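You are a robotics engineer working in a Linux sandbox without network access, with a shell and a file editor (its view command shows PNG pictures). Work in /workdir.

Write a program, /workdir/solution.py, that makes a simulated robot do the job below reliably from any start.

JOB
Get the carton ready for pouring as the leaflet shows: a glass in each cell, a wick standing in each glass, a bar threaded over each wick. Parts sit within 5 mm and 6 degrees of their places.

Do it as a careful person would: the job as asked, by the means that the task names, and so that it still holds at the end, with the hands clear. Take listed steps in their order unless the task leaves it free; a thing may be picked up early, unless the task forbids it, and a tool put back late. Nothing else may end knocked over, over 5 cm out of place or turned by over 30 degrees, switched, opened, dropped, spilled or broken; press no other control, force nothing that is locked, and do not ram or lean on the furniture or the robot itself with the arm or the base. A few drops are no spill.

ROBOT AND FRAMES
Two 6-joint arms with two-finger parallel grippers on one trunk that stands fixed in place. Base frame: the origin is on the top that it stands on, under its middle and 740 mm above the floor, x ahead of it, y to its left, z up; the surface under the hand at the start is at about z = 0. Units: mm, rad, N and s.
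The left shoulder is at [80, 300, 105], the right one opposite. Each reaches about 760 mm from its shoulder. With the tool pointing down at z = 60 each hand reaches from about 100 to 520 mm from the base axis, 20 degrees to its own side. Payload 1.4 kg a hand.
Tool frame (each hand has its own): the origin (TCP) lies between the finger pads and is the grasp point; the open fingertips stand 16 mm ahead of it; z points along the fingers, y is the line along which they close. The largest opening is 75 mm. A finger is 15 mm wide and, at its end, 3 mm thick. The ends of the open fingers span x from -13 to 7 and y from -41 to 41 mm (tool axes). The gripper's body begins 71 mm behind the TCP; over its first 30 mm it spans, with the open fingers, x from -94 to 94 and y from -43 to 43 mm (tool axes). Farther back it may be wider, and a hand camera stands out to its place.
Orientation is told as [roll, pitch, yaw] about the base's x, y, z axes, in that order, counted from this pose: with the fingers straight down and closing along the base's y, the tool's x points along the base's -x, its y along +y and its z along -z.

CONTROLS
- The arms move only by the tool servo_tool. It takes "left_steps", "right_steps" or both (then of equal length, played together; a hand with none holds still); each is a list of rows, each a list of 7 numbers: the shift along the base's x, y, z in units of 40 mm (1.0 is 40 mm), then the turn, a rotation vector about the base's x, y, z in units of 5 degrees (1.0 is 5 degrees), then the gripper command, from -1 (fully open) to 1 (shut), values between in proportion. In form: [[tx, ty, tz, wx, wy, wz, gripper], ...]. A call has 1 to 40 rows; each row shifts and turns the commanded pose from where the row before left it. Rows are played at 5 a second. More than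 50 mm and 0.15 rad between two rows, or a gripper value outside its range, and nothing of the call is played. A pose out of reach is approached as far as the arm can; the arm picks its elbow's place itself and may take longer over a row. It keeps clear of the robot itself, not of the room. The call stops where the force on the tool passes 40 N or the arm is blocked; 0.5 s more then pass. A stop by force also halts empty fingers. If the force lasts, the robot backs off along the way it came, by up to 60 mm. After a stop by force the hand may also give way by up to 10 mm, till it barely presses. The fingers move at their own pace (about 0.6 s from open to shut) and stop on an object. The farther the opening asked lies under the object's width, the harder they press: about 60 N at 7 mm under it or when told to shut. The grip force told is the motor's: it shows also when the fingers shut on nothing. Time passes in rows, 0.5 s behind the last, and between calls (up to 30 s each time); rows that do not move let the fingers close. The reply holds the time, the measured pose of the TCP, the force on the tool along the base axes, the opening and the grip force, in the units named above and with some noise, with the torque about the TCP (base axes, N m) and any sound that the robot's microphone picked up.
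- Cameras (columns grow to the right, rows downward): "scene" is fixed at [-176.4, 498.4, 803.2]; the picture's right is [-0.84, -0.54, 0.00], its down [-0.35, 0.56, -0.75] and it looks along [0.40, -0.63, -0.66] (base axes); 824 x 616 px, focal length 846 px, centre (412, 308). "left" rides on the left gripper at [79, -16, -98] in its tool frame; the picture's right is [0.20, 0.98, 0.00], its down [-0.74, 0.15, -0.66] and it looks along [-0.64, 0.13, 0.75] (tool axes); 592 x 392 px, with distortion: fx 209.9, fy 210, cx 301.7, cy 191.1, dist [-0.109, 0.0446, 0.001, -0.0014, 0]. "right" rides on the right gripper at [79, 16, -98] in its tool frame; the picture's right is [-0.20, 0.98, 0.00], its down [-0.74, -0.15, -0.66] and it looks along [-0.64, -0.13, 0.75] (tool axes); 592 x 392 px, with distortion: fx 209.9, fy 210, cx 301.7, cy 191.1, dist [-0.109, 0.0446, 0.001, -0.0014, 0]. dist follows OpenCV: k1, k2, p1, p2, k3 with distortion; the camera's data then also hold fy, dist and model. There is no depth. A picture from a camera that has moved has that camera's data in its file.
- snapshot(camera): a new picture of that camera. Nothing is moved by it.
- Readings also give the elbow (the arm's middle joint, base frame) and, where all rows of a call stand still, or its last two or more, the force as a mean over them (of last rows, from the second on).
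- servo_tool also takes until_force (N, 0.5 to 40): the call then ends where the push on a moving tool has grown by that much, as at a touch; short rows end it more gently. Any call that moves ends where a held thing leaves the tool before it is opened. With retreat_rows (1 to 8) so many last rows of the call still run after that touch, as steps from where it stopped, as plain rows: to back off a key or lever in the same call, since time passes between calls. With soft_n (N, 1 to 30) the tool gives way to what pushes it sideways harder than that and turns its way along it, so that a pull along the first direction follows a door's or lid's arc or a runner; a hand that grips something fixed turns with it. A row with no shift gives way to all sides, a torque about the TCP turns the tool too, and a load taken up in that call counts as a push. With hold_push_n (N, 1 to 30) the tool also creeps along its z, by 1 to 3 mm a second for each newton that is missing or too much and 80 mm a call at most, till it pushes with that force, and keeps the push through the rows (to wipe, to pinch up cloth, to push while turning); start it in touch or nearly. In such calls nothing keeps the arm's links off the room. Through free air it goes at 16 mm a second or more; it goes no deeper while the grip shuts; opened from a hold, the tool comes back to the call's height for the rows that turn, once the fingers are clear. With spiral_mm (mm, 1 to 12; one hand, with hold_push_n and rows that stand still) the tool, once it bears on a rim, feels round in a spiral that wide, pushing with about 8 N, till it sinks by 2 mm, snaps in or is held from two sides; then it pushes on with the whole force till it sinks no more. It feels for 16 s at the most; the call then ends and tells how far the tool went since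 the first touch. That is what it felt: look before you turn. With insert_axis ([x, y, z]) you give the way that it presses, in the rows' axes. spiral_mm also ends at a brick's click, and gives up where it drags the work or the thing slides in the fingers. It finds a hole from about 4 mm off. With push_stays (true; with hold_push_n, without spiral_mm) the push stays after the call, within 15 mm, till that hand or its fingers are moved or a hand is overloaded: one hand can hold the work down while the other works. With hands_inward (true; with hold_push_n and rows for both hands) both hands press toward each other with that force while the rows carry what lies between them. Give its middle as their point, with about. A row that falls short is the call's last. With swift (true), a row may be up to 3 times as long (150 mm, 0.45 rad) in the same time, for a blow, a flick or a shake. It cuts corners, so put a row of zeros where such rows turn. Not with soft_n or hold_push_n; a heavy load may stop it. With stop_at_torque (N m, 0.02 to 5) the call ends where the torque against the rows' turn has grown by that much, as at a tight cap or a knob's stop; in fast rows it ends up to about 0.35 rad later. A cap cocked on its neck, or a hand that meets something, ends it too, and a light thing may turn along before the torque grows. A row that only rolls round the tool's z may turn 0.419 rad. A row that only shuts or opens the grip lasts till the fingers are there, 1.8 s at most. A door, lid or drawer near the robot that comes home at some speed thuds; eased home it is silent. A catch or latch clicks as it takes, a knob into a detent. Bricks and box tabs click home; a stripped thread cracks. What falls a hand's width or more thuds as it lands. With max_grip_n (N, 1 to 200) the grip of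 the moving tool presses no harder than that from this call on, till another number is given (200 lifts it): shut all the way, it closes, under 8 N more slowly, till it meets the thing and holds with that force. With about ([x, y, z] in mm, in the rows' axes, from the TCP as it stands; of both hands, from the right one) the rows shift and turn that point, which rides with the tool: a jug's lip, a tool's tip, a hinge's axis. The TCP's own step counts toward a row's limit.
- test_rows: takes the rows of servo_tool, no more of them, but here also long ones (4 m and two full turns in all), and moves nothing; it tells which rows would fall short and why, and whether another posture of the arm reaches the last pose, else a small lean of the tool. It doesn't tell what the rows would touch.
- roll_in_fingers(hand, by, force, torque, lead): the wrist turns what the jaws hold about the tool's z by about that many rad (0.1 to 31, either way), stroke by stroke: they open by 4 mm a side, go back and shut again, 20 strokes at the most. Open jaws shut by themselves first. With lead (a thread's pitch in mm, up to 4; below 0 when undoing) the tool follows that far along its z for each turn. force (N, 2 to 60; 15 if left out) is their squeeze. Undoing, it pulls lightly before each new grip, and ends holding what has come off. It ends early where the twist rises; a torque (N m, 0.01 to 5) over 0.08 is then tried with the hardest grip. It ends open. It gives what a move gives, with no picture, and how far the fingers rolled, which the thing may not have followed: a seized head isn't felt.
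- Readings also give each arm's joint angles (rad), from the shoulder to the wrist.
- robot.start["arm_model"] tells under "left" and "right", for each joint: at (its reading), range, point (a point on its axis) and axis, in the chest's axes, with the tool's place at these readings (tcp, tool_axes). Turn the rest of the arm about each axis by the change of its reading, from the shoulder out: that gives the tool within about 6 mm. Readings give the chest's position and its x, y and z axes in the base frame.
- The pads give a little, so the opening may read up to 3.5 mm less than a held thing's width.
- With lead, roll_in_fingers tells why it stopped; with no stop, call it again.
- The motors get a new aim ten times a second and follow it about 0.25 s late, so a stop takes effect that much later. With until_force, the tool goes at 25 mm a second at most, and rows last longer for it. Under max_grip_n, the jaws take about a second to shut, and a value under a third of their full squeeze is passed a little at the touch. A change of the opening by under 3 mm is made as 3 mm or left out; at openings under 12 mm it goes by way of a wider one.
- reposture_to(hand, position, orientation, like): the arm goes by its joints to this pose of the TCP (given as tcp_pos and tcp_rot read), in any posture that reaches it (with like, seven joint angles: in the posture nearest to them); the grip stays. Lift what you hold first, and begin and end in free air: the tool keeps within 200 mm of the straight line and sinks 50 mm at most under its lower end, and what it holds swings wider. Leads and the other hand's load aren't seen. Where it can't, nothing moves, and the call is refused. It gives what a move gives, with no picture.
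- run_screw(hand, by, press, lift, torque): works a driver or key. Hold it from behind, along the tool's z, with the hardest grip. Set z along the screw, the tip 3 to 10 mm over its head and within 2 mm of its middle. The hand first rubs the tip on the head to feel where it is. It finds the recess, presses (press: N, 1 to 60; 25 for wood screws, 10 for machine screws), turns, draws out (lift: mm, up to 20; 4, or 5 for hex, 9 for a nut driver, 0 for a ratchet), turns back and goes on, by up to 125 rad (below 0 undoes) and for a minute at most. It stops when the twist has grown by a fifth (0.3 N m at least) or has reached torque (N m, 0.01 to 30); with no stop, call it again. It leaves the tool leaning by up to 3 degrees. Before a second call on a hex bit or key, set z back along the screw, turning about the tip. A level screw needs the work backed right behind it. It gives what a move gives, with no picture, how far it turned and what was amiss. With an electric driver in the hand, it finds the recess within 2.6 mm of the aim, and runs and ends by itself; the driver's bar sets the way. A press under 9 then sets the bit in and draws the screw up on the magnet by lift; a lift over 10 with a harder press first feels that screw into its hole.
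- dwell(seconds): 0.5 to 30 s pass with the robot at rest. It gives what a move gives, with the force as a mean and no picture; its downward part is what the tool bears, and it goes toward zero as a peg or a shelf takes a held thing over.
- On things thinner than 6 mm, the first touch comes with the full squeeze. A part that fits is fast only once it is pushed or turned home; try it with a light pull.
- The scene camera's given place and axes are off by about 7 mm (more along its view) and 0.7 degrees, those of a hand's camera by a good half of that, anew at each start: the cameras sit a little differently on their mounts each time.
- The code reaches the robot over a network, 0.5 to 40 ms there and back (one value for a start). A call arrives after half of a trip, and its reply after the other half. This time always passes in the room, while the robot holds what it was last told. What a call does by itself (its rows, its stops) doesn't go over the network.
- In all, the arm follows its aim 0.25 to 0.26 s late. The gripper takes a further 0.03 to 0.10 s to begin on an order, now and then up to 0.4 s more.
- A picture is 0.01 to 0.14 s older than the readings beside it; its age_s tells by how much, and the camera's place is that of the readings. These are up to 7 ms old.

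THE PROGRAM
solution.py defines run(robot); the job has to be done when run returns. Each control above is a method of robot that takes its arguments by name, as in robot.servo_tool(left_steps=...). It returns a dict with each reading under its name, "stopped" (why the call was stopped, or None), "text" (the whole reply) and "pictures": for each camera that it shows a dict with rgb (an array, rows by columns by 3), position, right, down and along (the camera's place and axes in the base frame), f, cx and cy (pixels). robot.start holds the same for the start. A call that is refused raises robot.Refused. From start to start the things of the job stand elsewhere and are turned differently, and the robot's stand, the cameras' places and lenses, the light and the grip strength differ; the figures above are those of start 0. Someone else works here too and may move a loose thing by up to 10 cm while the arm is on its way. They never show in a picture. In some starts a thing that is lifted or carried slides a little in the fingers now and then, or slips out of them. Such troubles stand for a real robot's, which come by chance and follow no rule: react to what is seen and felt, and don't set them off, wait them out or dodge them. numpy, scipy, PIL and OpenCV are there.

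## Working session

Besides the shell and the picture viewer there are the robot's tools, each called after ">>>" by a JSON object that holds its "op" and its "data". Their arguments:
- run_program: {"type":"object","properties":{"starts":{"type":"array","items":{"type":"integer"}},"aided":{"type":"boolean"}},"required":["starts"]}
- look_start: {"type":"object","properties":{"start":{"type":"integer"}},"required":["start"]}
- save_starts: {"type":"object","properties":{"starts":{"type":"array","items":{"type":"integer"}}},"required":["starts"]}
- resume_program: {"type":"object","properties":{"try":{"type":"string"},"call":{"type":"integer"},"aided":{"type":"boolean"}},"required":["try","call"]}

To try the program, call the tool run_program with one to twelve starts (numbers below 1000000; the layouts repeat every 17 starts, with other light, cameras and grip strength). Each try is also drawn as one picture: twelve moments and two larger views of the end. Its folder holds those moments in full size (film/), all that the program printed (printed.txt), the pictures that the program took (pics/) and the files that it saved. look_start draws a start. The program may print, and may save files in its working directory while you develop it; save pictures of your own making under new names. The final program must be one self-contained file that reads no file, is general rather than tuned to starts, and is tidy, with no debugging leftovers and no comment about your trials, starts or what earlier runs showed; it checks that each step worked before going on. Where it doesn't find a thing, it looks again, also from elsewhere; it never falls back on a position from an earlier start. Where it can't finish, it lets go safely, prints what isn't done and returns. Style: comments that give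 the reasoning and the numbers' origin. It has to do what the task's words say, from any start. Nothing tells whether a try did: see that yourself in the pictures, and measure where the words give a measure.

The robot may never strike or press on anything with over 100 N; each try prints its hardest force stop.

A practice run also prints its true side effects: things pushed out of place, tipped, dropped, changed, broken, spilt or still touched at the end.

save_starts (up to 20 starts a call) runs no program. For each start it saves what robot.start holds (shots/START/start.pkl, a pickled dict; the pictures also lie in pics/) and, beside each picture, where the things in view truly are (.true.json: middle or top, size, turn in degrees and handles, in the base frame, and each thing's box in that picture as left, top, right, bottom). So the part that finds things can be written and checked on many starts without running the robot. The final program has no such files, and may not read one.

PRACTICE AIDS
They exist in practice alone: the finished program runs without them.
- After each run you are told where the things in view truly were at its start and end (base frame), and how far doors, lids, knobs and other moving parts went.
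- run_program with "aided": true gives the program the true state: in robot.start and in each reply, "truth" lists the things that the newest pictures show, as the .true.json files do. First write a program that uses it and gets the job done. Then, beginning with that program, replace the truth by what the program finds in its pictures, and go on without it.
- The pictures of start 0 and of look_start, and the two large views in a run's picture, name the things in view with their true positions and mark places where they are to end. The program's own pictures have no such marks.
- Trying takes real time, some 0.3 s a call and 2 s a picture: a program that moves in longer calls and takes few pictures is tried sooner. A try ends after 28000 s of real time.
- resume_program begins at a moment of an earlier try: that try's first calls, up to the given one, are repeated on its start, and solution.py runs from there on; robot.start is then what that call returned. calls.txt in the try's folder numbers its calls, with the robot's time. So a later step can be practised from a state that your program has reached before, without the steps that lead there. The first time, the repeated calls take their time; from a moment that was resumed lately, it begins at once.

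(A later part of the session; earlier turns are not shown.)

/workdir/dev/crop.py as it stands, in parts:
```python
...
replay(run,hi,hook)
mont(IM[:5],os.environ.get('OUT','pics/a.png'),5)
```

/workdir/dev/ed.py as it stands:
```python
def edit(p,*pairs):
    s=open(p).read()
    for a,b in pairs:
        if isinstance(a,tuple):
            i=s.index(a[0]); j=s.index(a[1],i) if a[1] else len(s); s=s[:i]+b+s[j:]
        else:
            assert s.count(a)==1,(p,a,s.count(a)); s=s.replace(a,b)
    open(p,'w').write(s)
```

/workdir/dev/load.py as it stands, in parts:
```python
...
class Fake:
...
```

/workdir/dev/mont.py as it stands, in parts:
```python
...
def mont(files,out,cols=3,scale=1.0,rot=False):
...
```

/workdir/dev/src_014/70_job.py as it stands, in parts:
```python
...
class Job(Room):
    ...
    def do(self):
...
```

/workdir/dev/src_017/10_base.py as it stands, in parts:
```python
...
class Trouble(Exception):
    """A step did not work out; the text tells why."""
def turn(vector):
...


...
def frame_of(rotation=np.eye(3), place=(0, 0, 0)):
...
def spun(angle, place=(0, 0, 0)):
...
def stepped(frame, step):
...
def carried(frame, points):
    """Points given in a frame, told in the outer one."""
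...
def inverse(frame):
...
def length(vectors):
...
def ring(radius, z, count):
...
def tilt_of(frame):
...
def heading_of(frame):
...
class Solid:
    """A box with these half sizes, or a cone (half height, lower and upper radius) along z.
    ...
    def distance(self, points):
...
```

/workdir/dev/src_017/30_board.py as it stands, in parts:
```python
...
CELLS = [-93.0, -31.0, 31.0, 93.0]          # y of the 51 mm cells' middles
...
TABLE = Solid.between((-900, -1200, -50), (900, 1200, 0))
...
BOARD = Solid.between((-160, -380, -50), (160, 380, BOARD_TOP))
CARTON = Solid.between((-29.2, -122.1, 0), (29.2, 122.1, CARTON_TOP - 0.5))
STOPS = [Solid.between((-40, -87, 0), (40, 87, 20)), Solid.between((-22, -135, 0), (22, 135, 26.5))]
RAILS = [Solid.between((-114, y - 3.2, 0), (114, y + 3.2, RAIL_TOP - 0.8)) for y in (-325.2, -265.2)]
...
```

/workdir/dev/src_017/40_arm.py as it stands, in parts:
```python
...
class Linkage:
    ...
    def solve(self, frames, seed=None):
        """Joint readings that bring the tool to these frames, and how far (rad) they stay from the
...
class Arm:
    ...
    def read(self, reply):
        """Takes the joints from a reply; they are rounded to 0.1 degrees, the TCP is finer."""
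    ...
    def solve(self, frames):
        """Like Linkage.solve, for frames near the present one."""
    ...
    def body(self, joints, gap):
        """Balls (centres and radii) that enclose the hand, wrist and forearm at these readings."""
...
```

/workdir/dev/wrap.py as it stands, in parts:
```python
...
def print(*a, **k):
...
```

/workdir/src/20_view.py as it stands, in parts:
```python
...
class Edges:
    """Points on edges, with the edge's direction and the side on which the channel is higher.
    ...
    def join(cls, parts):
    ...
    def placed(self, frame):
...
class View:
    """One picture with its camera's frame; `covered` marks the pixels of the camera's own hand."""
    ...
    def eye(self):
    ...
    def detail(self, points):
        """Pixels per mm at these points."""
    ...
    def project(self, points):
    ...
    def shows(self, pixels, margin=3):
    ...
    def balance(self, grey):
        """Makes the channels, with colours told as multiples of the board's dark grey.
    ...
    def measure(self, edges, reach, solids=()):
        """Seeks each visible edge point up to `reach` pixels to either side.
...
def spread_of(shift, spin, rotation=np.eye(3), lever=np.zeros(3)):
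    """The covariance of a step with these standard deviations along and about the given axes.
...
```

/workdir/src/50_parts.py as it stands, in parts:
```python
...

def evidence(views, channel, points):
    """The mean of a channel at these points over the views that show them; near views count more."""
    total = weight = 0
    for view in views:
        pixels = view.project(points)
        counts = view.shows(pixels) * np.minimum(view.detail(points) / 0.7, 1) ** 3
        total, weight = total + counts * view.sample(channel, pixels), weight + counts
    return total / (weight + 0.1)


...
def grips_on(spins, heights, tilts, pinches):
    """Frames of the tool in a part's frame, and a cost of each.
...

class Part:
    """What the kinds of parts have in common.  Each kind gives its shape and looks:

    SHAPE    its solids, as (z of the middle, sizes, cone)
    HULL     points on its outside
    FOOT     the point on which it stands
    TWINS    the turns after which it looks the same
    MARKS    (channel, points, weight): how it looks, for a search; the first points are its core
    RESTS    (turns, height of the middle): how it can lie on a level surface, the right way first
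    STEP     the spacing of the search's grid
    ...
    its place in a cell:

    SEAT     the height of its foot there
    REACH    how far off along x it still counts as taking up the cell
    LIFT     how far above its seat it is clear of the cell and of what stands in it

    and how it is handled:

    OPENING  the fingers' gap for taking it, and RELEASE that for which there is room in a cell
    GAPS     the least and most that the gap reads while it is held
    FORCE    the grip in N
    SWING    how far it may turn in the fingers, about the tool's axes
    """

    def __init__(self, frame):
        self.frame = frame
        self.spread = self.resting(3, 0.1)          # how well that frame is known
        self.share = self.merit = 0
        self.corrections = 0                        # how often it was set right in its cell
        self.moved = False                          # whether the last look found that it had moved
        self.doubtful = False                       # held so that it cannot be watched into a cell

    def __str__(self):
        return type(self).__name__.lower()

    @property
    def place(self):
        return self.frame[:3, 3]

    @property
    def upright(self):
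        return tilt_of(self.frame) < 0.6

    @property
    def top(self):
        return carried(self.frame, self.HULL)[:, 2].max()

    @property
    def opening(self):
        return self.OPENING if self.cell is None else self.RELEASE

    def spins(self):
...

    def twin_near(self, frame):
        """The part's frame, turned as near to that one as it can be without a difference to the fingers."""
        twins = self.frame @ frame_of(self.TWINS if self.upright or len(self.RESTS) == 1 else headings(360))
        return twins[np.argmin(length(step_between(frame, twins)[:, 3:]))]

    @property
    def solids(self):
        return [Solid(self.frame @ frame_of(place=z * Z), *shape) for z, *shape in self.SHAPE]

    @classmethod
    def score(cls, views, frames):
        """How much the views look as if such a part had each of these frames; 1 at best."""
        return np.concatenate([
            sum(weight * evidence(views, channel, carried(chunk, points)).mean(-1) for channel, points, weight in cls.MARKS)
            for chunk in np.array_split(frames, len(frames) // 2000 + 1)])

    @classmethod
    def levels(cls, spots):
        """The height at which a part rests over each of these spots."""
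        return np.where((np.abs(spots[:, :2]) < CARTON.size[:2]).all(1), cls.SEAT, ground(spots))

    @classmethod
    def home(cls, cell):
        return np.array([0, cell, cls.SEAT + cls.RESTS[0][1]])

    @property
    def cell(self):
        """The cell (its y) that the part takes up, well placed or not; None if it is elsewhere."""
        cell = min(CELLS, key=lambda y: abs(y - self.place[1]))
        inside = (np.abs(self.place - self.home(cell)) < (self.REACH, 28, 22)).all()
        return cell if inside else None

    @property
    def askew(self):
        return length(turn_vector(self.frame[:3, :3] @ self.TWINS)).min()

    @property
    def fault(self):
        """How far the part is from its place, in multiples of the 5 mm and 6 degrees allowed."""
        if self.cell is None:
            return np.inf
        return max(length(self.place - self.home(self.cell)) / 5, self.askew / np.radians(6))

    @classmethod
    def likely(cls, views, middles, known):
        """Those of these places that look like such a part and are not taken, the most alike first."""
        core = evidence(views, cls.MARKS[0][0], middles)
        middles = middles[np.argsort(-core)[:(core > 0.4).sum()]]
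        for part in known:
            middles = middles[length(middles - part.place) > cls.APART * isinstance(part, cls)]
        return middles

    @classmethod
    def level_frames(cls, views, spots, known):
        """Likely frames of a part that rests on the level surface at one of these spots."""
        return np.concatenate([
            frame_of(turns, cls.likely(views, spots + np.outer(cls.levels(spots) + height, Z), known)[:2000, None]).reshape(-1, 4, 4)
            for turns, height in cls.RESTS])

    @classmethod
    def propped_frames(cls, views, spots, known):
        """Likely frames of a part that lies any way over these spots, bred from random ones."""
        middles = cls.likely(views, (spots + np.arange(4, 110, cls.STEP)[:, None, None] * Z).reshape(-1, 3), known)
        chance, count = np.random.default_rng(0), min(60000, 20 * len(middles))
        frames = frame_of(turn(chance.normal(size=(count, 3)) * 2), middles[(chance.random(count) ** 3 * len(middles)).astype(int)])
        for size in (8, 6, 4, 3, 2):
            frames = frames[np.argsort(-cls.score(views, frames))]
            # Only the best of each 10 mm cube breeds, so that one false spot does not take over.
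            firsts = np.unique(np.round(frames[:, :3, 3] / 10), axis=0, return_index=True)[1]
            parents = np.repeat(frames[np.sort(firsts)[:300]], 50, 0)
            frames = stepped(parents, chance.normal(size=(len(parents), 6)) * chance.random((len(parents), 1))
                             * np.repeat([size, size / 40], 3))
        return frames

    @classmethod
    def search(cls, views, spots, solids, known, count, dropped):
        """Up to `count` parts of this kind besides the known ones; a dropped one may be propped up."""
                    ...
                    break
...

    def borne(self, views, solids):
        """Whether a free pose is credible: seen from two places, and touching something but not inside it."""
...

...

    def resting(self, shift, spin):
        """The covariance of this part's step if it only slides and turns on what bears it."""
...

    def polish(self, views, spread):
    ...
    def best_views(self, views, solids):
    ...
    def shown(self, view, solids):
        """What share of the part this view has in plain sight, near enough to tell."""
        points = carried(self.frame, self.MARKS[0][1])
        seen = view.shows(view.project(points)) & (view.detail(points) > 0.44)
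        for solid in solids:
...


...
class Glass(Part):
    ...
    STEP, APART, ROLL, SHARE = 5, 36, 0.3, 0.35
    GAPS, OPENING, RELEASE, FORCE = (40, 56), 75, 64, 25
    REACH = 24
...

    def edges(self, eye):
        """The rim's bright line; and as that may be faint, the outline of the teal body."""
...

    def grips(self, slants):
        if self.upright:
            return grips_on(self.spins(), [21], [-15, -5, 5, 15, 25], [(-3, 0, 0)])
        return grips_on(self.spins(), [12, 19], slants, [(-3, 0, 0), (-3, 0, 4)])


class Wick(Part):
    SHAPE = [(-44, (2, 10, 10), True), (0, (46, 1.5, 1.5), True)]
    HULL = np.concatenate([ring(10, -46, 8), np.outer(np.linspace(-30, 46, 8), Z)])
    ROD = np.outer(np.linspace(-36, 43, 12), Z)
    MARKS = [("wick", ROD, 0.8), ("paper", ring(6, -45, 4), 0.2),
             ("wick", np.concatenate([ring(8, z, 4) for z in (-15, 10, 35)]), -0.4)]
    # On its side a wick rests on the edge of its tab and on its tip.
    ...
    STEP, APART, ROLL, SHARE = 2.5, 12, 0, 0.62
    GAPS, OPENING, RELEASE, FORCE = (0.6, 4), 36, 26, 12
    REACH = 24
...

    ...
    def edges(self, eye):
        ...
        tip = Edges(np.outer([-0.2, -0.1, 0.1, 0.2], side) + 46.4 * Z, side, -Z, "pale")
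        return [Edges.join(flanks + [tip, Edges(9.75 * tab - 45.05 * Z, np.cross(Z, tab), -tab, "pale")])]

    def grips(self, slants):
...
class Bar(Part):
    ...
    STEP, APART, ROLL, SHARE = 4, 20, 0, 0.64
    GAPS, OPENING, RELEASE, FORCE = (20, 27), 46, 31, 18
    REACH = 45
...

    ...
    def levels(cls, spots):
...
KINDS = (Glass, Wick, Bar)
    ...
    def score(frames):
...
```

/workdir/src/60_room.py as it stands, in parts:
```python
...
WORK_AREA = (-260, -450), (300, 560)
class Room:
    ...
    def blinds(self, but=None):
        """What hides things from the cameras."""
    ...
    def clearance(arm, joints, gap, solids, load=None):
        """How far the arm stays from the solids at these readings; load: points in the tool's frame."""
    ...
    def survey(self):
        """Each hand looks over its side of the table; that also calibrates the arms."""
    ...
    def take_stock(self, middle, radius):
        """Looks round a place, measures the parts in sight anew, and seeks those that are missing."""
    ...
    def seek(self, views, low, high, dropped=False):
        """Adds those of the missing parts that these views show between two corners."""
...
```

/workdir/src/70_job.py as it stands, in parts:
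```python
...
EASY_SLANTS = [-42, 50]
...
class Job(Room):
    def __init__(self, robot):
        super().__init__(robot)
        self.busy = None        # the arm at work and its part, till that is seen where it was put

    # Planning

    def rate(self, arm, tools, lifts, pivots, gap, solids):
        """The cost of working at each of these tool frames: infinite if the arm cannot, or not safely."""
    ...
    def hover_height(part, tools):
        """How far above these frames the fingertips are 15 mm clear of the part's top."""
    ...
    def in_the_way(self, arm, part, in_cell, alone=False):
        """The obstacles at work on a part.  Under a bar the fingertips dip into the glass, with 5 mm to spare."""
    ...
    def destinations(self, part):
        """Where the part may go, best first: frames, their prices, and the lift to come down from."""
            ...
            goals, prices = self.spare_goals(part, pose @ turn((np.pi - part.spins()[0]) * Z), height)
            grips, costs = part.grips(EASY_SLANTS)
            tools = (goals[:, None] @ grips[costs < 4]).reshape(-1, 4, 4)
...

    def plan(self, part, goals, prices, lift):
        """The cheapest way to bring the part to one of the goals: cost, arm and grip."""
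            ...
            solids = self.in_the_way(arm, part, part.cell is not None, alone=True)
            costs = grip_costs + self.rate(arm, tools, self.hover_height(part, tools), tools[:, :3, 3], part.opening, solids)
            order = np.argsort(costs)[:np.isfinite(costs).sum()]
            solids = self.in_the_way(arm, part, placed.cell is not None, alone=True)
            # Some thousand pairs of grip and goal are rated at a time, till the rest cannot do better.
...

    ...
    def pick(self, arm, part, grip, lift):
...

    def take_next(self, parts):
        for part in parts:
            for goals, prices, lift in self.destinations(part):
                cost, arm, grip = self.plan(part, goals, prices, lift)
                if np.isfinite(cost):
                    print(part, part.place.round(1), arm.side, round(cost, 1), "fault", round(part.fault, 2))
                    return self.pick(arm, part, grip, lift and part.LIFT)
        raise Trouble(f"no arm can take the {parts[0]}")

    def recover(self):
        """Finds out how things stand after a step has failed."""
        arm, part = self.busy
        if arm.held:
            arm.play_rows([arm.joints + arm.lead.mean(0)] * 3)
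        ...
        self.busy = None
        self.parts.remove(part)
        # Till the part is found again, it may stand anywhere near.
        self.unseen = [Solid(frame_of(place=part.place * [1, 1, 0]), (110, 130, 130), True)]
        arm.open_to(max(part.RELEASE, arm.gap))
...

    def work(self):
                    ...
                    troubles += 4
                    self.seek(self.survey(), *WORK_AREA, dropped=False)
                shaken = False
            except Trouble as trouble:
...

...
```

```bash
cd /workdir && cat > dev/dr.py <<'E'
exec(open('/workdir/dev/load.py').read())
NAMES = {'Glass': 'petal glass', 'Wick': 'long wick', 'Bar': 'centring bar'}
def seeks(run):
    for s in pickle.load(open('/workdir/runs/'+run+'/seeks.pkl','rb')):
        s['run']=run; yield s
def unpack(s):
    V=[]
    for d in s['views']:
        v=View(dict(rgb=cv2.imdecode(d['png'],1),f=d['focal'][0],fy=d['focal'][1],cx=d['centre'][0],cy=d['centre'][1],dist=d['distortion']),d['frame']); v.covered=cv2.imdecode(d['covered'],0); v.balance(d['grey']); V.append(v)
    room=Job.__new__(Job); room.parts=[globals()[k](f) for k,f in s['parts']]; room.leaflet=Solid(*s['leaflet']); room.unseen=[]
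    missing={}
    for t in s['truth']:
        for k,nm in NAMES.items():
            if t['name']==nm:
                p=np.array(t['centre'])-s['origin']
                if min([length(q.place-p) for q in room.parts if type(q).__name__==k]+[99])>8: missing[k]=(p,t['tilt'],t['yaw'])
    return V,room,missing
if __name__=='__main__':
    for run in sys.argv[1:]:
        for s in seeks(run):
            V,room,missing=unpack(s); print('==',run,s['n'],len(V),'views',s['dropped'],missing); t=time.time()
            room.seek(V,s['low'],s['high'],s['dropped']); print('   %.0f s'%(time.time()-t))
E
cat > /tmp/t.py <<'E'
__name__='x'; exec(open('/workdir/dev/dr.py').read())
of=Part.fit
def fit(self,views,spread,solids):
    sc=self.score(views,self.frame[None])[0]; ok=of(self,views,spread,solids)
    print('   try',self.place,'axis',np.round(self.frame[:3,2]*100),'score %.2f/%.2f share %.2f'%(sc,self.score(views,self.frame[None])[0],self.share),ok,len(self.best_views(views,solids)), self.borne(views,solids)); return ok
Part.fit=fit
for run,n in (('019_start63',262),('019_start69',291),('019_start70',275)):
    s=[s for s in seeks(run) if s['n']==n][0]; V,room,missing=unpack(s); print('==',run,missing); t=time.time()
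    room.seek(V,s['low'],s['high'],True); print(time.time()-t)
E
export OMP_NUM_THREADS=1; python3 /tmp/t.py
```

```text
== 019_start63 {'Wick': (array([ -26., -120.,   56.]), 34, -72.0)}
   try [ -3.5 -54.8  69. ] axis [ -0.  -0. 100.] score 0.40/0.35 share 0.32 False 5 True
   try [ 11.1 -90.1  69. ] axis [  0.   0. 100.] score 0.33/0.31 share 0.21 False 5 True
   try [ 11.5 -71.3  69. ] axis [  0.   0. 100.] score 0.34/0.34 share 0.32 False 5 True
   try [  -6.5 -128.8   18.8] axis [100.  -1. -10.] score 0.32/0.28 share 0.34 False 4 True
   try [ -0.4 -67.1  69. ] axis [  0.   0. 100.] score 0.32/0.29 share 0.37 False 5 True
   try [107.4  34.4  18.7] axis [-98.  17. -10.] score 0.29/0.26 share 0.17 False 1 False
   try [109.2  38.2  18.7] axis [-89. -44. -10.] score 0.30/0.25 share 0.10 False 1 False
   try [ -14.5 -129.4   18.7] axis [100.   0. -10.] score 0.28/0.27 share 0.20 False 5 True
   try [  81.4 -176.8   59. ] axis [  0.   0. 100.] score 0.28/0.27 share 0.12 False 4 True
   try [ -19.2 -106.    28.7] axis [ 81.  58. -10.] score 0.28/0.17 share 0.45 False 4 True
   try [-14.3 -72.1  69. ] axis [  0.  -0. 100.] score 0.27/0.23 share 0.42 False 5 True
   try [ 13.9 -28.9  28.7] axis [ 49.  87. -10.] score 0.27/0.27 share 0.00 False 0 False
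   try [-116.5 -306.6  120.2] axis [-38. -49. -79.] score 0.83/0.80 share 0.78 True 1 False
   try [-139.5 -276.4  123.6] axis [-63. -42. -66.] score 0.76/0.70 share 0.69 True 1 False
   try [-131.9 -265.2  117.5] axis [-11.  30. -95.] score 0.76/0.66 share 0.67 True 1 False
   try [-120.1 -311.2  113. ] axis [-37. -47. -80.] score 0.82/0.80 share 0.70 True 1 False
   try [ 72.6  20.  112. ] axis [-49. -76.  43.] score 0.73/0.50 share 0.53 False 2 False
   try [-138.7 -276.5  126.5] axis [-56. -31. -77.] score 0.73/0.71 share 0.73 True 1 False
   try [-154.8 -285.4  105.2] axis [-62. -77.  17.] score 0.75/0.73 share 0.67 True 1 False
   try [ 86.3  36.8 107.2] axis [-52. -80.  31.] score 0.75/0.56 share 0.36 False 2 False
   try [-114.7 -304.3  111.7] axis [-22. -28. -93.] score 0.82/0.81 share 0.64 True 1 False
   try [-109.8 -297.8  115.8] axis [  -0.   -2. -100.] score 0.82/0.73 share 0.80 True 1 False
   try [-116.9 -307.1   99.1] axis [  3.   4. 100.] score 0.72/0.71 share 0.70 True 1 False
   try [ 67.4  11.  117.6] axis [-46. -76.  45.] score 0.72/0.40 share 0.42 False 2 False
Found []
5.098071336746216
== 019_start69 {'Wick': (array([ 66., -44.,  22.]), 100, -71.0)}
   try [ 65.9 -45.5  18.8] axis [ 58.  81. -10.] score 0.49/0.47 share 0.52 False 4 True
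   try [ 69.4 -40.1  18.8] axis [ 59.  80. -10.] score 0.48/0.46 share 0.47 False 4 True
   try [ 75.3 -31.6  18.8] axis [ 58.  81. -10.] score 0.47/0.47 share 0.42 False 4 True
   try [ 65.8 -45.6  18.8] axis [ 58.  81. -10.] score 0.47/0.46 share 0.53 False 4 True
   try [ 71.8 -36.6  18.7] axis [-54. -84. -10.] score 0.43/0.38 share 0.30 False 4 True
   try [ 80.3 -24.2  18.7] axis [ 58.  81. -10.] score 0.45/0.43 share 0.41 False 4 True
   try [ 62.7 -50.   18.8] axis [-54. -84. -10.] score 0.40/0.38 share 0.33 False 4 True
   try [ 72.  -36.3  18.7] axis [-54. -84.  -9.] score 0.41/0.38 share 0.30 False 4 True
   try [ 173.7 -212.6    5.7] axis [-98.  17. -10.] score 0.37/0.36 share 0.14 False 2 False
   try [ 171.8 -219.3    5.7] axis [-17. -98. -10.] score 0.37/0.33 share 0.34 False 3 False
   try [ 85.5 -16.6  18.7] axis [ 58.  81. -10.] score 0.37/0.37 share 0.37 False 4 True
   try [ 159.9 -209.4    5.7] axis [-97.  20. -10.] score 0.38/0.37 share 0.08 False 3 False
   try [-162.1 -244.8  101. ] axis [ 27. -81. -52.] score 0.71/0.66 share 0.59 False 1 False
   try [143.9  84.4 100.6] axis [46. 88. -7.] score 0.66/0.67 share 0.41 False 3 False
   try [154.9 107.3  99.8] axis [-60. -77.  21.] score 0.67/0.64 share 0.39 False 3 False
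   try [-166.8 -232.3  110.5] axis [-28.  80.  53.] score 0.71/0.59 share 0.64 True 1 False
   try [166.9  72.1  31.6] axis [-73. -16.  66.] score 0.66/0.50 share 0.41 False 3 False
   try [143.2  85.6 101.8] axis [ 55.  81. -18.] score 0.66/0.67 share 0.42 False 3 False
   try [-169.7 -223.4  115.3] axis [-26.  80.  54.] score 0.71/0.70 share 0.61 False 1 False
   try [176.3  82.   23.4] axis [-70. -35.  62.] score 0.63/0.60 share 0.50 False 3 False
   try [179.2  75.9  20.8] axis [-74. -19.  65.] score 0.63/0.43 share 0.49 False 3 False
   try [188.   85.9  16.1] axis [-72. -42.  55.] score 0.63/0.53 share 0.50 False 3 False
   try [145.8  85.1  99. ] axis [45. 89. -6.] score 0.67/0.67 share 0.44 False 3 False
   try [162.  110.5  94.8] axis [-60. -77.  21.] score 0.66/0.66 share 0.42 False 3 False
Found []
5.191299200057983
== 019_start70 {'Wick': (array([   3., -149.,   18.]), 95, -94.0)}
   try [   3.  -149.1   18.7] axis [ 99.  -5. -10.] score 0.55/0.53 share 0.73 True 4 True
   try [  31.4 -303.9   18.7] axis [  5. -99. -10.] score 0.47/0.47 share 0.00 False 0 False
   try [  11.3 -149.3   18.6] axis [ 99.  -5. -10.] score 0.51/0.51 share 0.52 False 4 True
   try [  -5.3 -148.8   18.9] axis [ 99.  -5. -10.] score 0.50/0.49 share 0.45 False 5 True
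   try [  31.4 -310.6   18.7] axis [  5. -99. -10.] score 0.45/0.45 share 0.00 False 0 False
   try [  31.6 -301.    18.8] axis [  7. -99. -10.] score 0.46/0.46 share 0.00 False 0 False
   try [  13.  -149.3   18.7] axis [-100.   -2.   -9.] score 0.43/0.43 share 0.42 False 4 True
   try [  -9.6 -148.9   18.8] axis [-100.   -2.  -10.] score 0.43/0.40 share 0.34 False 5 True
   try [  51.6 -311.    18.8] axis [ 15. -98. -10.] score 0.39/0.39 share 0.00 False 0 False
   try [  32.2 -295.    18.7] axis [ 12.  99. -10.] score 0.40/0.40 share 0.00 False 0 False
   try [  18.4 -149.5   18.6] axis [ 99.  -5. -10.] score 0.45/0.45 share 0.48 False 4 True
   try [  18.7 -149.4   18.7] axis [-100.   -1.   -9.] score 0.40/0.40 share 0.42 False 4 True
   try [  90.  -195.2   58.9] axis [  0.  -0. 100.] score 0.74/0.74 share 1.00 True 1 False
   try [  90.3 -195.6   58.5] axis [ -0.  -1. 100.] score 0.74/0.74 share 1.00 True 1 False
   try [  30.4 -195.9   58.5] axis [ -0.  -0. 100.] score 0.70/0.70 share 0.87 True 1 False
   try [  31.8 -196.6   57.2] axis [  1.   2. 100.] score 0.71/0.67 share 1.00 True 2 True
   try [  90.5 -195.8   58.6] axis [  0.  -1. 100.] score 0.73/0.74 share 1.00 True 1 False
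   try [  87.2 -191.2   52. ] axis [-14.  19.  97.] score 0.70/0.53 share 0.71 True 5 False
   try [ -28.8 -197.1   56.2] axis [ -2.   3. 100.] score 0.64/0.55 share 1.00 True 3 False
   try [  90.4 -195.6   70.8] axis [   5.   -5. -100.] score 0.65/0.67 share 0.46 False 2 True
   try [  34.9 -299.7   35.7] axis [-52.  61.  60.] score 0.62/0.58 share 0.55 False 2 False
   try [ 84.8  30.5 102.7] axis [ 63.  29. -73.] score 0.68/0.60 share 0.41 False 3 False
   try [ -30.  -195.    70.7] axis [   1.   -2. -100.] score 0.62/0.62 share 0.96 True 1 False
   try [  90.5 -195.9   69.7] axis [   2.   -3. -100.] score 0.66/0.67 share 0.53 False 1 False
Found [('wick', [3.0, -149.1, 18.7], 1.67, 0.39)]
6.0255515575408936
```

```bash
cd /workdir && cat >> dev/dr.py <<'E'
def show(V,parts,out='pics/a.png',S=150,solids=[]):
    IM=[]
    for p in parts:
        vs=sorted([v for v in V if v.shows(v.project(p.place))],key=lambda v:-v.detail(p.place))[:5]
        for v in vs:
            size=int(np.clip(S*v.detail(p.place),60,330)); sc=300/size; px=np.round(v.project(p.place))
            im=cv2.resize(cv2.getRectSubPix(v.rgb[...,::-1].copy(),(size+1,size+1),tuple(map(float,px))),None,fx=sc,fy=sc,interpolation=cv2.INTER_CUBIC)[:300,:300].copy()
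            for e in p.edges(carried(inverse(p.frame),v.eye[None])[0]):
                pts,sl,found,w,soft=v.measure(e.placed(p.frame),2,solids)
                for q,f,k in zip(v.project(pts),found,w):
                    q=(q-px+size/2+.5)*sc-.5; cv2.circle(im,(int(round(q[0])),int(round(q[1]))),1,(0,255,0) if abs(f)<1 and k>.2 else (0,0,255),-1)
            IM.append(im)
        IM+=[np.zeros((300,300,3),np.uint8)]*(5-len(vs))
    mont(IM,out,5)
E
cat > /tmp/t.py <<'E'
__name__='x'; exec(open('/workdir/dev/dr.py').read())
s=[s for s in seeks('019_start63') if s['n']==298][0]; V,room,missing=unpack(s)
room.seek(V,s['low'],s['high'],False); show(V,room.parts[-1:])
E
export OMP_NUM_THREADS=1; python3 /tmp/t.py
```

```text
Found [('wick', [191.0, 97.5, 5.8], 1.67, 0.29)]
```

View /workdir/pics/a.png

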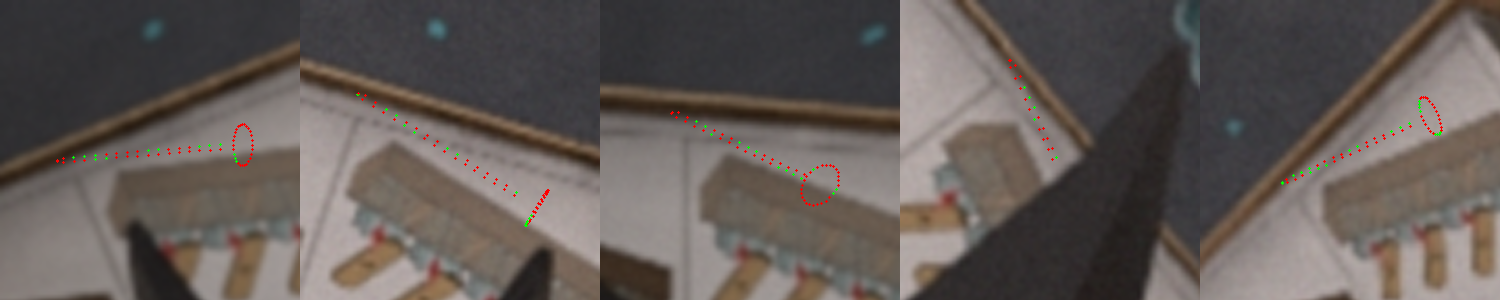

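```bash
cd /workdir && cat > /tmp/t.py <<'E'
__name__='x'; exec(open('/workdir/dev/dr.py').read())
for run in ('019_start63','019_start68','019_start69','019_start70','016_start31'):
    s=next(seeks(run)); f=s['leaflet'][0]@frame_of(place=(-60,0,-110)); T=[t for t in s['truth'] if 'leaflet' in t['name']]
    print(run,f[:3,3],np.degrees(heading_of(f)).round(1),T and (np.array(T[0]['centre'])-s['origin'],T[0]['yaw'],T[0].get('size')))
s=[s for s in seeks('019_start63') if s['n']==298][0]; V,room,missing=unpack(s)
print(room.leaflet.distance(np.array([[191,97.5,20.],[191,97.5,5.8]])))
room.seek(V,s['low'],s['high'],False); p=room.parts[-1]; print(p.frame[:3,2],p.share); vs=p.best_views(V,[CARTON,room.leaflet]); print([(v.eye,round(p.shown(v,[CARTON,room.leaflet]),2)) for v in vs]); show(vs,[p],solids=[CARTON,room.leaflet])
E
export OMP_NUM_THREADS=1; python3 /tmp/t.py
```

```text
019_start63 [178.8  -9.2   0. ] 0.0 (array([273.,  -9., 133.]), -90.0, [420.0, 193.0, 265.0])
019_start68 [180.8 -28.4   0. ] 0.2 (array([275., -28., 133.]), -90.0, [420.0, 193.0, 265.0])
019_start69 [181.7  -8.3   0. ] -1.1 (array([275.,  -9., 133.]), -91.0, [420.0, 193.0, 265.0])
019_start70 [175.3  -0.9  -0. ] -0.1 (array([270.,   0., 133.]), -90.0, [420.0, 193.0, 265.0])
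016_start31 [174.5  -0.2  -0. ] -0.2 (array([270.,   0., 133.]), -90.0, [420.0, 193.0, 265.0])
[ -4.8 -11.3]
Found [('wick', [191.0, 97.5, 5.8], 1.67, 0.29)]
[-0.3 -0.9 -0.1] 0.7
[]
```

View /workdir/pics/a.png

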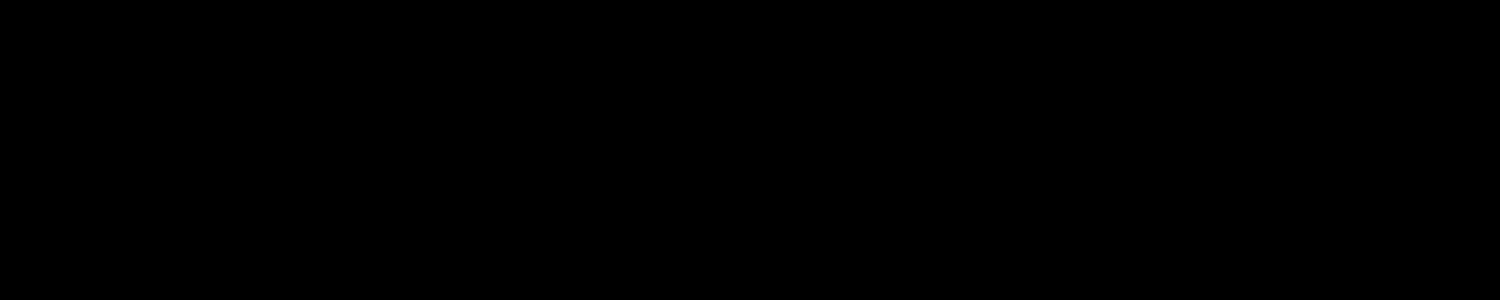

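```bash
cd /workdir && python3 - <<'E'
exec(open('dev/ed.py').read())
edit('src/50_parts.py',
 ('''def evidence(views, channel, points):
    """The mean of a channel at these points over the views that show them; near views count more."""
''','''def evidence(views, channel, points, blank=0.1):
    """The mean of a channel at these points over the views that show them; near views count more.

    So many blank views are counted in; that holds down points which few views show.
    """
'''),
 ('return total / (weight + 0.1)','return total / (weight + blank)'),
 ('''    def score(cls, views, frames):
''','''    def score(cls, views, frames, blank=0.1):
'''),
 ('''            sum(weight * evidence(views, channel, carried(chunk, points)).mean(-1) for channel, points, weight in cls.MARKS)
''','''            sum(weight * evidence(views, channel, carried(chunk, points), blank).mean(-1)
                for channel, points, weight in cls.MARKS)
'''),
 (('''    @classmethod
    def likely(''','''    def borne('''),'''    @classmethod
    def likely(cls, views, middles, known, blank=0.1):
        """Those of these places that look like such a part and are not taken, the most alike first."""
        core = evidence(views, cls.MARKS[0][0], middles, blank)
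        middles = middles[np.argsort(-core)[:(core > 0.4 / (1 + blank / 3)).sum()]]
        for part in known:
            if isinstance(part, cls):
                middles = middles[length(middles[:, None] - part.core).min(1) > cls.APART / 2]
                middles = middles[length(middles - part.place) > cls.APART]
        return middles

    @classmethod
    def level_frames(cls, views, spots, known):
        """Likely frames of a part that rests on the level surface at one of these spots, and their scores."""
        frames = []
        for turns, height in cls.RESTS:
            middles = cls.likely(views, spots + np.outer(cls.levels(spots) + height, Z), known)
            frames.append(frame_of(turns, middles[:2000, None]).reshape(-1, 4, 4))
        frames = np.concatenate(frames)
        return frames, cls.score(views, frames)

    @classmethod
    def propped_frames(cls, views, spots, known):
        """Likely frames of a part that lies any way over these spots, bred from random ones, and their scores.

        A single view fits a part anywhere along its line of sight, so two blank ones are counted in.
        """
        middles = cls.likely(views, (spots + np.arange(4, 110, cls.STEP)[:, None, None] * Z).reshape(-1, 3), known, 2)
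        chance, count = np.random.default_rng(0), min(60000, 20 * len(middles))
        frames = frame_of(turn(chance.normal(size=(count, 3)) * 2),
                          middles[(chance.random(count) ** 3 * len(middles)).astype(int)])
        for size in (8, 6, 4, 3, 2):
            frames = frames[np.argsort(-cls.score(views, frames, 2))]
            # Only the best of each 10 mm cube breeds, so that one false spot does not take over.
            firsts = np.unique(np.round(frames[:, :3, 3] / 10), axis=0, return_index=True)[1]
            parents = np.repeat(frames[np.sort(firsts)[:300]], 50, 0)
            steps = chance.normal(size=(len(parents), 6)) * chance.random((len(parents), 1))
            frames = stepped(parents, steps * np.repeat([size, size / 40], 3))
        return frames, 1.6 * cls.score(views, frames, 2)

    @classmethod
    def search(cls, views, spots, solids, known, count, dropped):
        """Up to `count` parts of this kind besides the known ones; a dropped one may be propped up."""
        found, solids = [], solids + [solid for part in known for solid in part.solids]
        for propped in [False] + [True] * dropped:
            frames, scores = (cls.propped_frames if propped else cls.level_frames)(views, spots, known)
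            tries = 0
            while tries < 8 + 4 * count and scores.max(initial=0) > 0.25:
                part = cls(frames[np.argmax(scores)])
                alike = frames[:, :3, 2] @ part.frame[:3, 2] > 0.8
                scores[alike & (length(frames[:, :3, 3] - part.place) < 3 * cls.STEP)] = 0
                if any(map(part.overlaps, known)):
                    continue
                tries, free = tries + 1, propped * spread_of(3, 0.08)
                part.polish(views, part.resting(cls.STEP, 0.15) + free)
                if (not part.fit(views, part.resting(3, 0.1) + free, solids)
                        or len(part.best_views(views, solids)) <= propped
                        or any(map(part.overlaps, known)) or (propped and not part.borne(solids))):
                    continue
                # A free pose can bend to anything, so it has to be clearly the better one.
                part.merit = part.share * cls.score(views, part.frame[None])[0] - 0.1 * propped
                rivals = [other for other in found if part.overlaps(other)]
                if all(part.merit > other.merit for other in rivals):
                    found = [other for other in found if other not in rivals] + [part]
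                scores[alike & (length(frames[:, :3, 3] - part.place) < cls.APART)] = 0
        found = [part for part in found if part.merit > 0.45 * cls.SHARE]
        return sorted(found, key=lambda part: -part.merit)[:count]

'''),
 (('''    def borne(''','''    def resting('''),'''    def borne(self, solids):
        """Whether a free pose is credible: it touches something, but is not inside it."""
        points = np.concatenate([carried(self.frame, self.HULL), self.core])
        hard = min(solid.distance(points).min() for solid in [TABLE, BOARD] + solids if solid is not CARTON)
        touch = min(solid.distance(points).min() for solid in [CARTON] + RAILS + STOPS)
        return hard > -3 and min(hard, touch) < 4

    def overlaps(self, other):
        near = length(self.core[:, None] - other.core).min(1) < self.APART / 2 + 2
        return type(other) is type(self) and near.mean() > 0.3

'''),
 ('''    @property
    def top(self):''','''    @property
    def core(self):
        return carried(self.frame, self.MARKS[0][1])

    @property
    def top(self):'''),
 ('''        points = carried(self.frame, self.MARKS[0][1])
        seen''','''        points = self.core
        seen'''),
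 ('''        return [Edges.join(flanks + [tip, Edges(9.75 * tab - 45.05 * Z, np.cross(Z, tab), -tab, "pale")])]
''','''        brim = 9.75 * tab - 45.05 * Z, np.cross(Z, tab), -tab
        if tilt_of(self.frame) < 0.4:
            return [Edges.join(flanks + [tip, Edges(*brim, "pale")])]
        # The tab is a mirror.  Unless it faces the lamps, it may be of any shade, even the board's.
        return [Edges.join(flanks + [tip]), Edges(*brim, "colour", soft=0.1)]
'''),
 ('''             ("wick", np.concatenate([ring(8, z, 4) for z in (-15, 10, 35)]), -0.4)]''',
  '''             ("wick", np.concatenate([ring(8, z, 4) for z in (-15, 10, 35)] + [np.outer([52, 56, 60], Z)]), -0.5)]'''),
)
E
export OMP_NUM_THREADS=1; python3 dev/dr.py 019_start63 019_start68 019_start69 019_start70 016_start31
```

```text
== 019_start63 262 5 views True {'Wick': (array([ -26., -120.,   56.]), 34, -72.0)}
Found [('wick', [-26.8, -120.5, 56.3], 0.59, 0.53)]
   6 s
== 019_start63 298 22 views False {'Wick': (array([ -26., -120.,   56.]), 34, -72.0)}
Found []
   4 s
== 019_start68 110 5 views True {'Glass': (array([-96.,   6.,  34.]), 84, -89.0)}
Found [('glass', [-95.2, 5.6, 34.5], 1.46, 0.53)]
   5 s
== 019_start68 492 5 views True {'Bar': (array([ -59., -259.,   28.]), 15, -86.0)}
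Found [('bar', [-59.0, -259.5, 27.2], 0.26, 0.62)]
   5 s
== 019_start69 101 5 views True {'Glass': (array([109.,   5.,  43.]), 0, -76.0)}
Found [('glass', [108.5, 4.9, 43.0], 0.0, 0.61)]
   5 s
== 019_start69 291 5 views True {'Wick': (array([ 66., -44.,  22.]), 100, -71.0)}
Found [('wick', [65.6, -43.8, 23.1], 1.77, 0.49)]
   5 s
== 019_start69 327 22 views False {'Wick': (array([ 66., -44.,  22.]), 100, -71.0)}
Found []
   7 s
== 019_start70 275 5 views True {'Wick': (array([   3., -149.,   18.]), 95, -94.0)}
Found [('wick', [2.5, -149.0, 18.8], 1.67, 0.53)]
   7 s
== 016_start31 568 5 views True {'Bar': (array([ -18., -298.,   28.]), 0, -94.0)}
Found [('bar', [-18.5, -298.1, 27.8], 0.0, 0.8)]
   4 s
```

```bash
cd /workdir && python3 - <<'E'
exec(open('dev/ed.py').read())
edit('src/50_parts.py',
 ('''class Part:
''','''ALL_AROUND = range(-165, 166, 15)


class Part:
'''),
 ('''    OPENING  the fingers' gap for taking it, and RELEASE that for which there is room in a cell
''','''    OPENING  the fingers' gap for taking it; RELEASE that for which there is room in a cell, and
             NARROW the least that will do where it lies close to something
'''),
 ('''        self.doubtful = False                       # held so that it cannot be watched into a cell
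''','''        self.makeshift = False                      # whether its grip only serves to set it down again
'''),
 ('''        return self.OPENING if self.cell is None else self.RELEASE
''','''        return self.NARROW if self.makeshift else self.OPENING if self.cell is None else self.RELEASE
'''),
 ('''    def twin_near(''','''    def grips(self, slants):
        """Frames of the tool in the part's frame, and their costs.  For a makeshift, any from above will do."""
        if not self.makeshift:
            return self.usual_grips(slants)
        grips = self.odd_grips()
        downward = -(self.frame @ grips)[:, 2]
        grips = grips[(np.abs(downward[:, 1]) < 0.55) & (downward[:, 2] > 0.45)]
        downward = -(self.frame @ grips)[:, 2]
        return grips, 10 * np.abs(downward[:, 1]) + 4 * (1 - downward[:, 2]) + length(grips[:, :3, 3]) / 8

    def twin_near('''),
 ('GAPS, OPENING, RELEASE, FORCE = (40, 56), 75, 64, 25','GAPS, OPENING, RELEASE, NARROW, FORCE = (40, 56), 75, 64, 62, 25'),
 ('GAPS, OPENING, RELEASE, FORCE = (0.6, 4), 36, 26, 12','GAPS, OPENING, RELEASE, NARROW, FORCE = (0.6, 4), 36, 26, 14, 12'),
 ('GAPS, OPENING, RELEASE, FORCE = (20, 27), 46, 31, 18','GAPS, OPENING, RELEASE, NARROW, FORCE = (20, 27), 46, 31, 31, 18'),
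 ('''    def grips(self, slants):
        if self.upright:
            return grips_on(self.spins(), [21], [-15, -5, 5, 15, 25], [(-3, 0, 0)])
        return grips_on(self.spins(), [12, 19], slants, [(-3, 0, 0), (-3, 0, 4)])
''','''    def usual_grips(self, slants):
        if self.upright:
            return grips_on(self.spins(), [21], [-15, -5, 5, 15, 25], [(-3, 0, 0)])
        return grips_on(self.spins(), [12, 19], slants, [(-3, 0, 0), (-3, 0, 4)])

    def odd_grips(self):
        return grips_on(np.radians(range(0, 360, 15)), [-18, 0, 19], ALL_AROUND, [(-3, 0, 0), (-1, 0, 7)])[0]
'''),
 ('''    def grips(self, slants):
        if self.upright:
            return grips_on(self.spins(), [35], [-5, 5, 15, 25], [(-2, 0, 6)])
        return grips_on(self.spins(), [-20, -5, 10], slants, [(2, 0, 12), (0, 0, 13.5)])
''','''    def usual_grips(self, slants):
        if self.upright:
            return grips_on(self.spins(), [35], [-5, 5, 15, 25], [(-2, 0, 6)])
        return grips_on(self.spins(), [-20, -5, 10], slants, [(2, 0, 12), (0, 0, 13.5)])

    def odd_grips(self):
        return grips_on(np.radians(range(0, 360, 10)), range(-32, 41, 12), ALL_AROUND, [(2, 0, 12)])[0]
'''),
 ('''    def grips(self, slants):
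        return grips_on([0, np.pi], [0], [-5, 5, 15, 25], [(-1, 0, 7.5), (0, 0, 13.5)])
''','''    def usual_grips(self, slants):
        return grips_on([0, np.pi], [0], [-5, 5, 15, 25], [(-1, 0, 7.5), (0, 0, 13.5)])

    def odd_grips(self):
        spins = np.radians([-12, 0, 12, 168, 180, 192])
        return frame_of(turn(np.pi / 2 * Y)) @ grips_on(spins, range(-36, 37, 12), ALL_AROUND, [(0, 0, 10), (2, 0, 13)])[0]
'''))
s=open('src/70_job.py').read().replace('doubtful','makeshift'); open('src/70_job.py','w').write(s)
edit('src/70_job.py',
 ('''            costs = grip_costs + self.rate(arm, tools, self.hover_height(part, tools), tools[:, :3, 3], part.opening, solids)
            order = np.argsort(costs)[:np.isfinite(costs).sum()]
''','''            solids += part.solids * part.makeshift
            costs = grip_costs + self.rate(arm, tools, self.hover_height(part, tools), tools[:, :3, 3], part.opening, solids)
            order = np.argsort(costs)[:min(np.isfinite(costs).sum(), 120)]
'''),
 ('''            grips, costs = part.grips(EASY_SLANTS)''','''            grips, costs = part.usual_grips(EASY_SLANTS)'''),
 ('''        part.makeshift = not part.upright
''','''        part.makeshift |= not part.upright
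'''),
 (('''    def take_next(''','''    def recover('''),'''    def take_next(self, parts):
        for makeshift, part in itertools.product((False, True), parts):
            part.makeshift = makeshift
            for goals, prices, lift in self.destinations(part):
                cost, arm, grip = self.plan(part, goals, prices, lift)
                if np.isfinite(cost):
                    print(part, part.place.round(1), arm.side, round(cost, 1), "fault", round(part.fault, 2), "makeshift" * makeshift)
                    return self.pick(arm, part, grip, lift and part.LIFT)
        # It may have been measured wrongly, so it is sought afresh.
        self.busy = self.arms[0], parts[0]
        raise Trouble(f"no arm can take the {parts[0]}")

'''),
 ('''        self.parts.remove(part)
        # Till''','''        self.parts.remove(part)
        self.lost_at = part.place
        # Till'''),
 ('''                    self.seek(self.survey(), *WORK_AREA, dropped=False)
''','''                    self.take_stock(self.lost_at + self.chance.uniform(-60, 60, 3), (90, 90))
'''),
 ('''till that is seen where it was put
''','''till that is seen where it was put
        self.lost_at = np.zeros(3)
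'''))
E
grep -n doubtful src/*.py
cat > dev/pl.py <<'E'
# pl.py: can take_next find a grip for dropped parts (stored cases, and synthetic ones)?
__name__='x'; exec(open('/workdir/dev/dr.py').read())
_p=print
def room_of(s):
    L=pickle.load(open('/workdir/runs/'+s['run']+'/log.pkl','rb')); start=L[0][2]; del L
    job=Job(Fake(start)); job.unseen=[]; job.leaflet=Solid(*s['leaflet']); job.parts=[globals()[k](f) for k,f in s['parts']]
    for a,(e,j) in zip(job.arms,s['errors']): a.linkage.errors=e; a.joints=j
    return job
def attempt(job,part):
    R=[]; job.pick=lambda arm,part,grip,lift:R.append((arm,grip,part.makeshift,lift)); globals()['print']=lambda *a:None
    try: job.take_next([part])
    except Trouble: pass
    globals()['print']=_p
    return R[0] if R else None
if sys.argv[1]=='stored':
    for run in sys.argv[2:]:
        for s in seeks(run):
            if not s['dropped']: continue
            V,room,missing=unpack(s); job=room_of(s); n=len(job.parts); job.seek(V,s['low'],s['high'],True)
            for p in job.parts[n:]:
                t=time.time(); r=attempt(job,p)
                print(run,s['n'],p,r and (r[0].side,r[1][:3,3],(p.frame@r[1])[2,:3].round(2).tolist(),r[2],r[3]),'%.0f s'%(time.time()-t))
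E
export OMP_NUM_THREADS=1; python3 dev/pl.py stored 019_start63 019_start68 019_start69 019_start70 016_start31
```

```text
Found [('wick', [-26.8, -120.5, 56.3], 0.59, 0.53)]
019_start63 262 wick ('right', array([ 3.1,  3.1, 39.6]), [0.06, -0.31, -0.95], False, 70) 0 s
Found [('glass', [-95.2, 5.6, 34.5], 1.46, 0.53)]
019_start68 110 glass ('left', array([ 2.1,  0.7, 14. ]), [-0.67, -0.0, -0.74], False, 48) 2 s
Found [('bar', [-59.0, -259.5, 27.2], 0.26, 0.62)]
019_start68 492 bar ('right', array([-22.,   0.,  13.]), [-0.25, 0.02, -0.97], True, 55) 7 s
Found [('glass', [108.5, 4.9, 43.0], 0.0, 0.61)]
019_start69 101 glass ('right', array([ 0. ,  3. , 21.3]), [0.09, -0.0, -1.0], False, 48) 2 s
Found [('wick', [65.6, -43.8, 23.1], 1.77, 0.49)]
019_start69 291 wick ('right', array([ -4.5, -11.3,   9.9]), [0.02, 0.0, -1.0], False, 70) 13 s
Found [('wick', [2.5, -149.0, 18.8], 1.67, 0.53)]
019_start70 275 wick None 23 s
Found [('bar', [-18.5, -298.1, 27.8], 0.0, 0.8)]
016_start31 568 bar ('right', array([ 1.6, -0. ,  7.4]), [-0.09, 0.0, -1.0], False, 55) 0 s
```

```bash
cd /workdir && cat > /tmp/t.py <<'E'
import sys; sys.argv=['x','none']; exec(open('/workdir/dev/pl.py').read())
s=next(seeks('019_start70')); job=room_of(s)
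p=Wick(frame_of(turn(np.radians(-3)*Z)@turn(np.radians(95.5)*Y),(2.5,-149,18.8))); job.parts.append(p); p.makeshift=True
def best():
    arm=job.arms[1]; g,c=p.grips(0); tools=p.frame@g; low,room=arm.linkage.solve(tools); ok=room>.04; print(len(g),ok.sum())
    sol=job.in_the_way(arm,p,False,True)+p.solids
    C=np.array([job.clearance(arm,low[ok],14,[x]) for x in sol]); m=C[2:].min(0); m[C[:2].min(0)<.3]=-99
    for i in np.argsort(-m)[:5]:
        k=2+np.argmin(C[2:,i]); cs,rs=arm.body(low[ok][i],14); j=np.argmin(sol[k].distance(cs)-rs)
        print('%.1f'%m[i],'against',sol[k].frame[:3,3],'ball',carried(inverse(tools[ok][i]),cs[j][None])[0],rs[j],'tool',tools[ok][i][:3,3],(100*tools[ok][i][:3,2]).round())
best()
for w,c in zip([q for q in job.parts if isinstance(q,Wick) and q is not p],CELLS): w.frame=frame_of(place=w.home(c))
best()
E
python3 /tmp/t.py
```

```text
784 258
0.3 against [ -41.2 -146.7   23. ] ball [ 7.2 -7.   1.7] 0 tool [ -32.4 -145.2   33.4] [ 41. -17. -90.]
0.2 against [  0.9 -92.5  45.8] ball [-33.   23.8 -40.3] 0 tool [ -29.2 -145.2   33.8] [ 16. -18. -97.]
0.2 against [  0.9 -92.5  45.8] ball [-30.4  26.7 -47.3] 0 tool [ -32.3 -143.3   32.9] [ 40. -32. -86.]
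-0.4 against [  0.9 -92.5  45.8] ball [-40.1  21.  -33.3] 0 tool [ -20.4 -145.8   32.3] [ 41. -17. -90.]
-1.0 against [ -41.2 -146.7   23. ] ball [ 7.2 -7.   1.7] 0 tool [ -35.4 -147.    32.4] [ 64.  -3. -77.]
784 258
4.2 against [ 0.   0.  13.2] ball [-5.1 10.7  1.7] 0 tool [   9.6 -149.4   30.2] [ -10.    1. -100.]
3.8 against [ 0.   0.  13.2] ball [ 7.2  9.  15.7] 0 tool [  -2.4 -150.8   31.1] [ -9.  18. -98.]
3.7 against [ 0.   0.  13.2] ball [ 7.2  9.  15.7] 0 tool [  -5.6 -150.7   31.5] [ 18.  16. -97.]
3.5 against [ 0.   0.  13.2] ball [-5.1 10.7  1.7] 0 tool [   0.6 -148.9   30.1] [-35.   2. -94.]
3.2 against [ 0.   0.  13.2] ball [-5.   9.  15.7] 0 tool [ -26.3 -149.6   33.4] [ -9.  18. -98.]
```

```bash
cd /workdir && cat >> dev/pl.py <<'E'
if sys.argv[1]=='synth':
    rng=np.random.default_rng(int(sys.argv[2])); res={}
    for run in sys.argv[4:]:
        s=next(seeks(run)); job=room_of(s)
        for it in range(int(sys.argv[3])):
            K=KINDS[it%3]; job.parts=[]; free=rng.integers(4)
            for k in KINDS:
                for i,c in enumerate(CELLS):
                    if KINDS.index(k)<KINDS.index(K) or (k is K and i!=free): job.parts.append(k(frame_of(place=k.home(c))))
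                    elif k is not K: job.parts.append(k(spun(np.pi/2*(k is Bar),(-90+60*i,-195,59) if k is Wick else (-90+60*i,-295,28))))
            while 1:
                turns,h=K.RESTS[-1]; xy=rng.uniform([-110,-260 if K is not Glass else -160],[110,120 if K is not Glass else 220])
                p=K(frame_of(turn(rng.uniform(0,7)*Z)@turns[0],[*xy,13+h])); pts=np.concatenate([carried(p.frame,p.HULL),p.core])
                d=min(x.distance(pts).min() for x in job.blinds()+STOPS+RAILS)
                if 0<d<25: break
            job.parts.append(p); t=time.time(); r=attempt(job,p); res.setdefault(K.__name__,[]).append(0 if r is None else 1+r[2])
            if r is None: print(run,K.__name__,p.place,'axis',(100*p.frame[:3,0 if K is Bar else 2]).round(),'d %.0f'%d,'%.0f s'%(time.time()-t),flush=True)
    for k,v in res.items(): print(k,'none/usual/makeshift',np.bincount(v,minlength=3))
E
export OMP_NUM_THREADS=1; timeout 570 python3 dev/pl.py synth 1 24 019_start70 019_start68 > /tmp/o1.txt & timeout 570 python3 dev/pl.py synth 2 24 019_start63 016_start31 > /tmp/o2.txt; wait; cat /tmp/o1.txt /tmp/o2.txt
```

```text
019_start70 Bar [-80.8 -67.7  16. ] axis [ 71. -71.   0.] d 4 5 s
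019_start70 Bar [ 54.6 -91.7  16. ] axis [11. 99.  0.] d 4 5 s
019_start68 Bar [-85.1 -82.9  16. ] axis [80. 60.  0.] d 2 4 s
019_start68 Bar [ -66.7 -167.5   16. ] axis [-95. -31.   0.] d 9 4 s
019_start68 Bar [ 63.5 -69.3  16. ] axis [ -1. 100.   0.] d 11 6 s
Glass none/usual/makeshift [ 0 12  4]
Wick none/usual/makeshift [ 0 14  2]
Bar none/usual/makeshift [5 7 4]
019_start63 Wick [ 37.2 -99.3  18.7] axis [-28. -96. -10.] d 1 25 s
019_start63 Bar [-97.4 113.1  16. ] axis [-100.    2.    0.] d 18 6 s
019_start63 Bar [  24.9 -151.5   16. ] axis [100.   8.   0.] d 5 3 s
016_start31 Bar [-89.8  17.4  16. ] axis [73. 68.  0.] d 9 5 s
016_start31 Bar [ 66.9 -25.2  16. ] axis [-19. -98.   0.] d 7 5 s
016_start31 Bar [-99.6 -15.2  16. ] axis [98. 18.  0.] d 13 3 s
Glass none/usual/makeshift [ 0 11  5]
Wick none/usual/makeshift [ 1 13  2]
Bar none/usual/makeshift [5 6 5]
```

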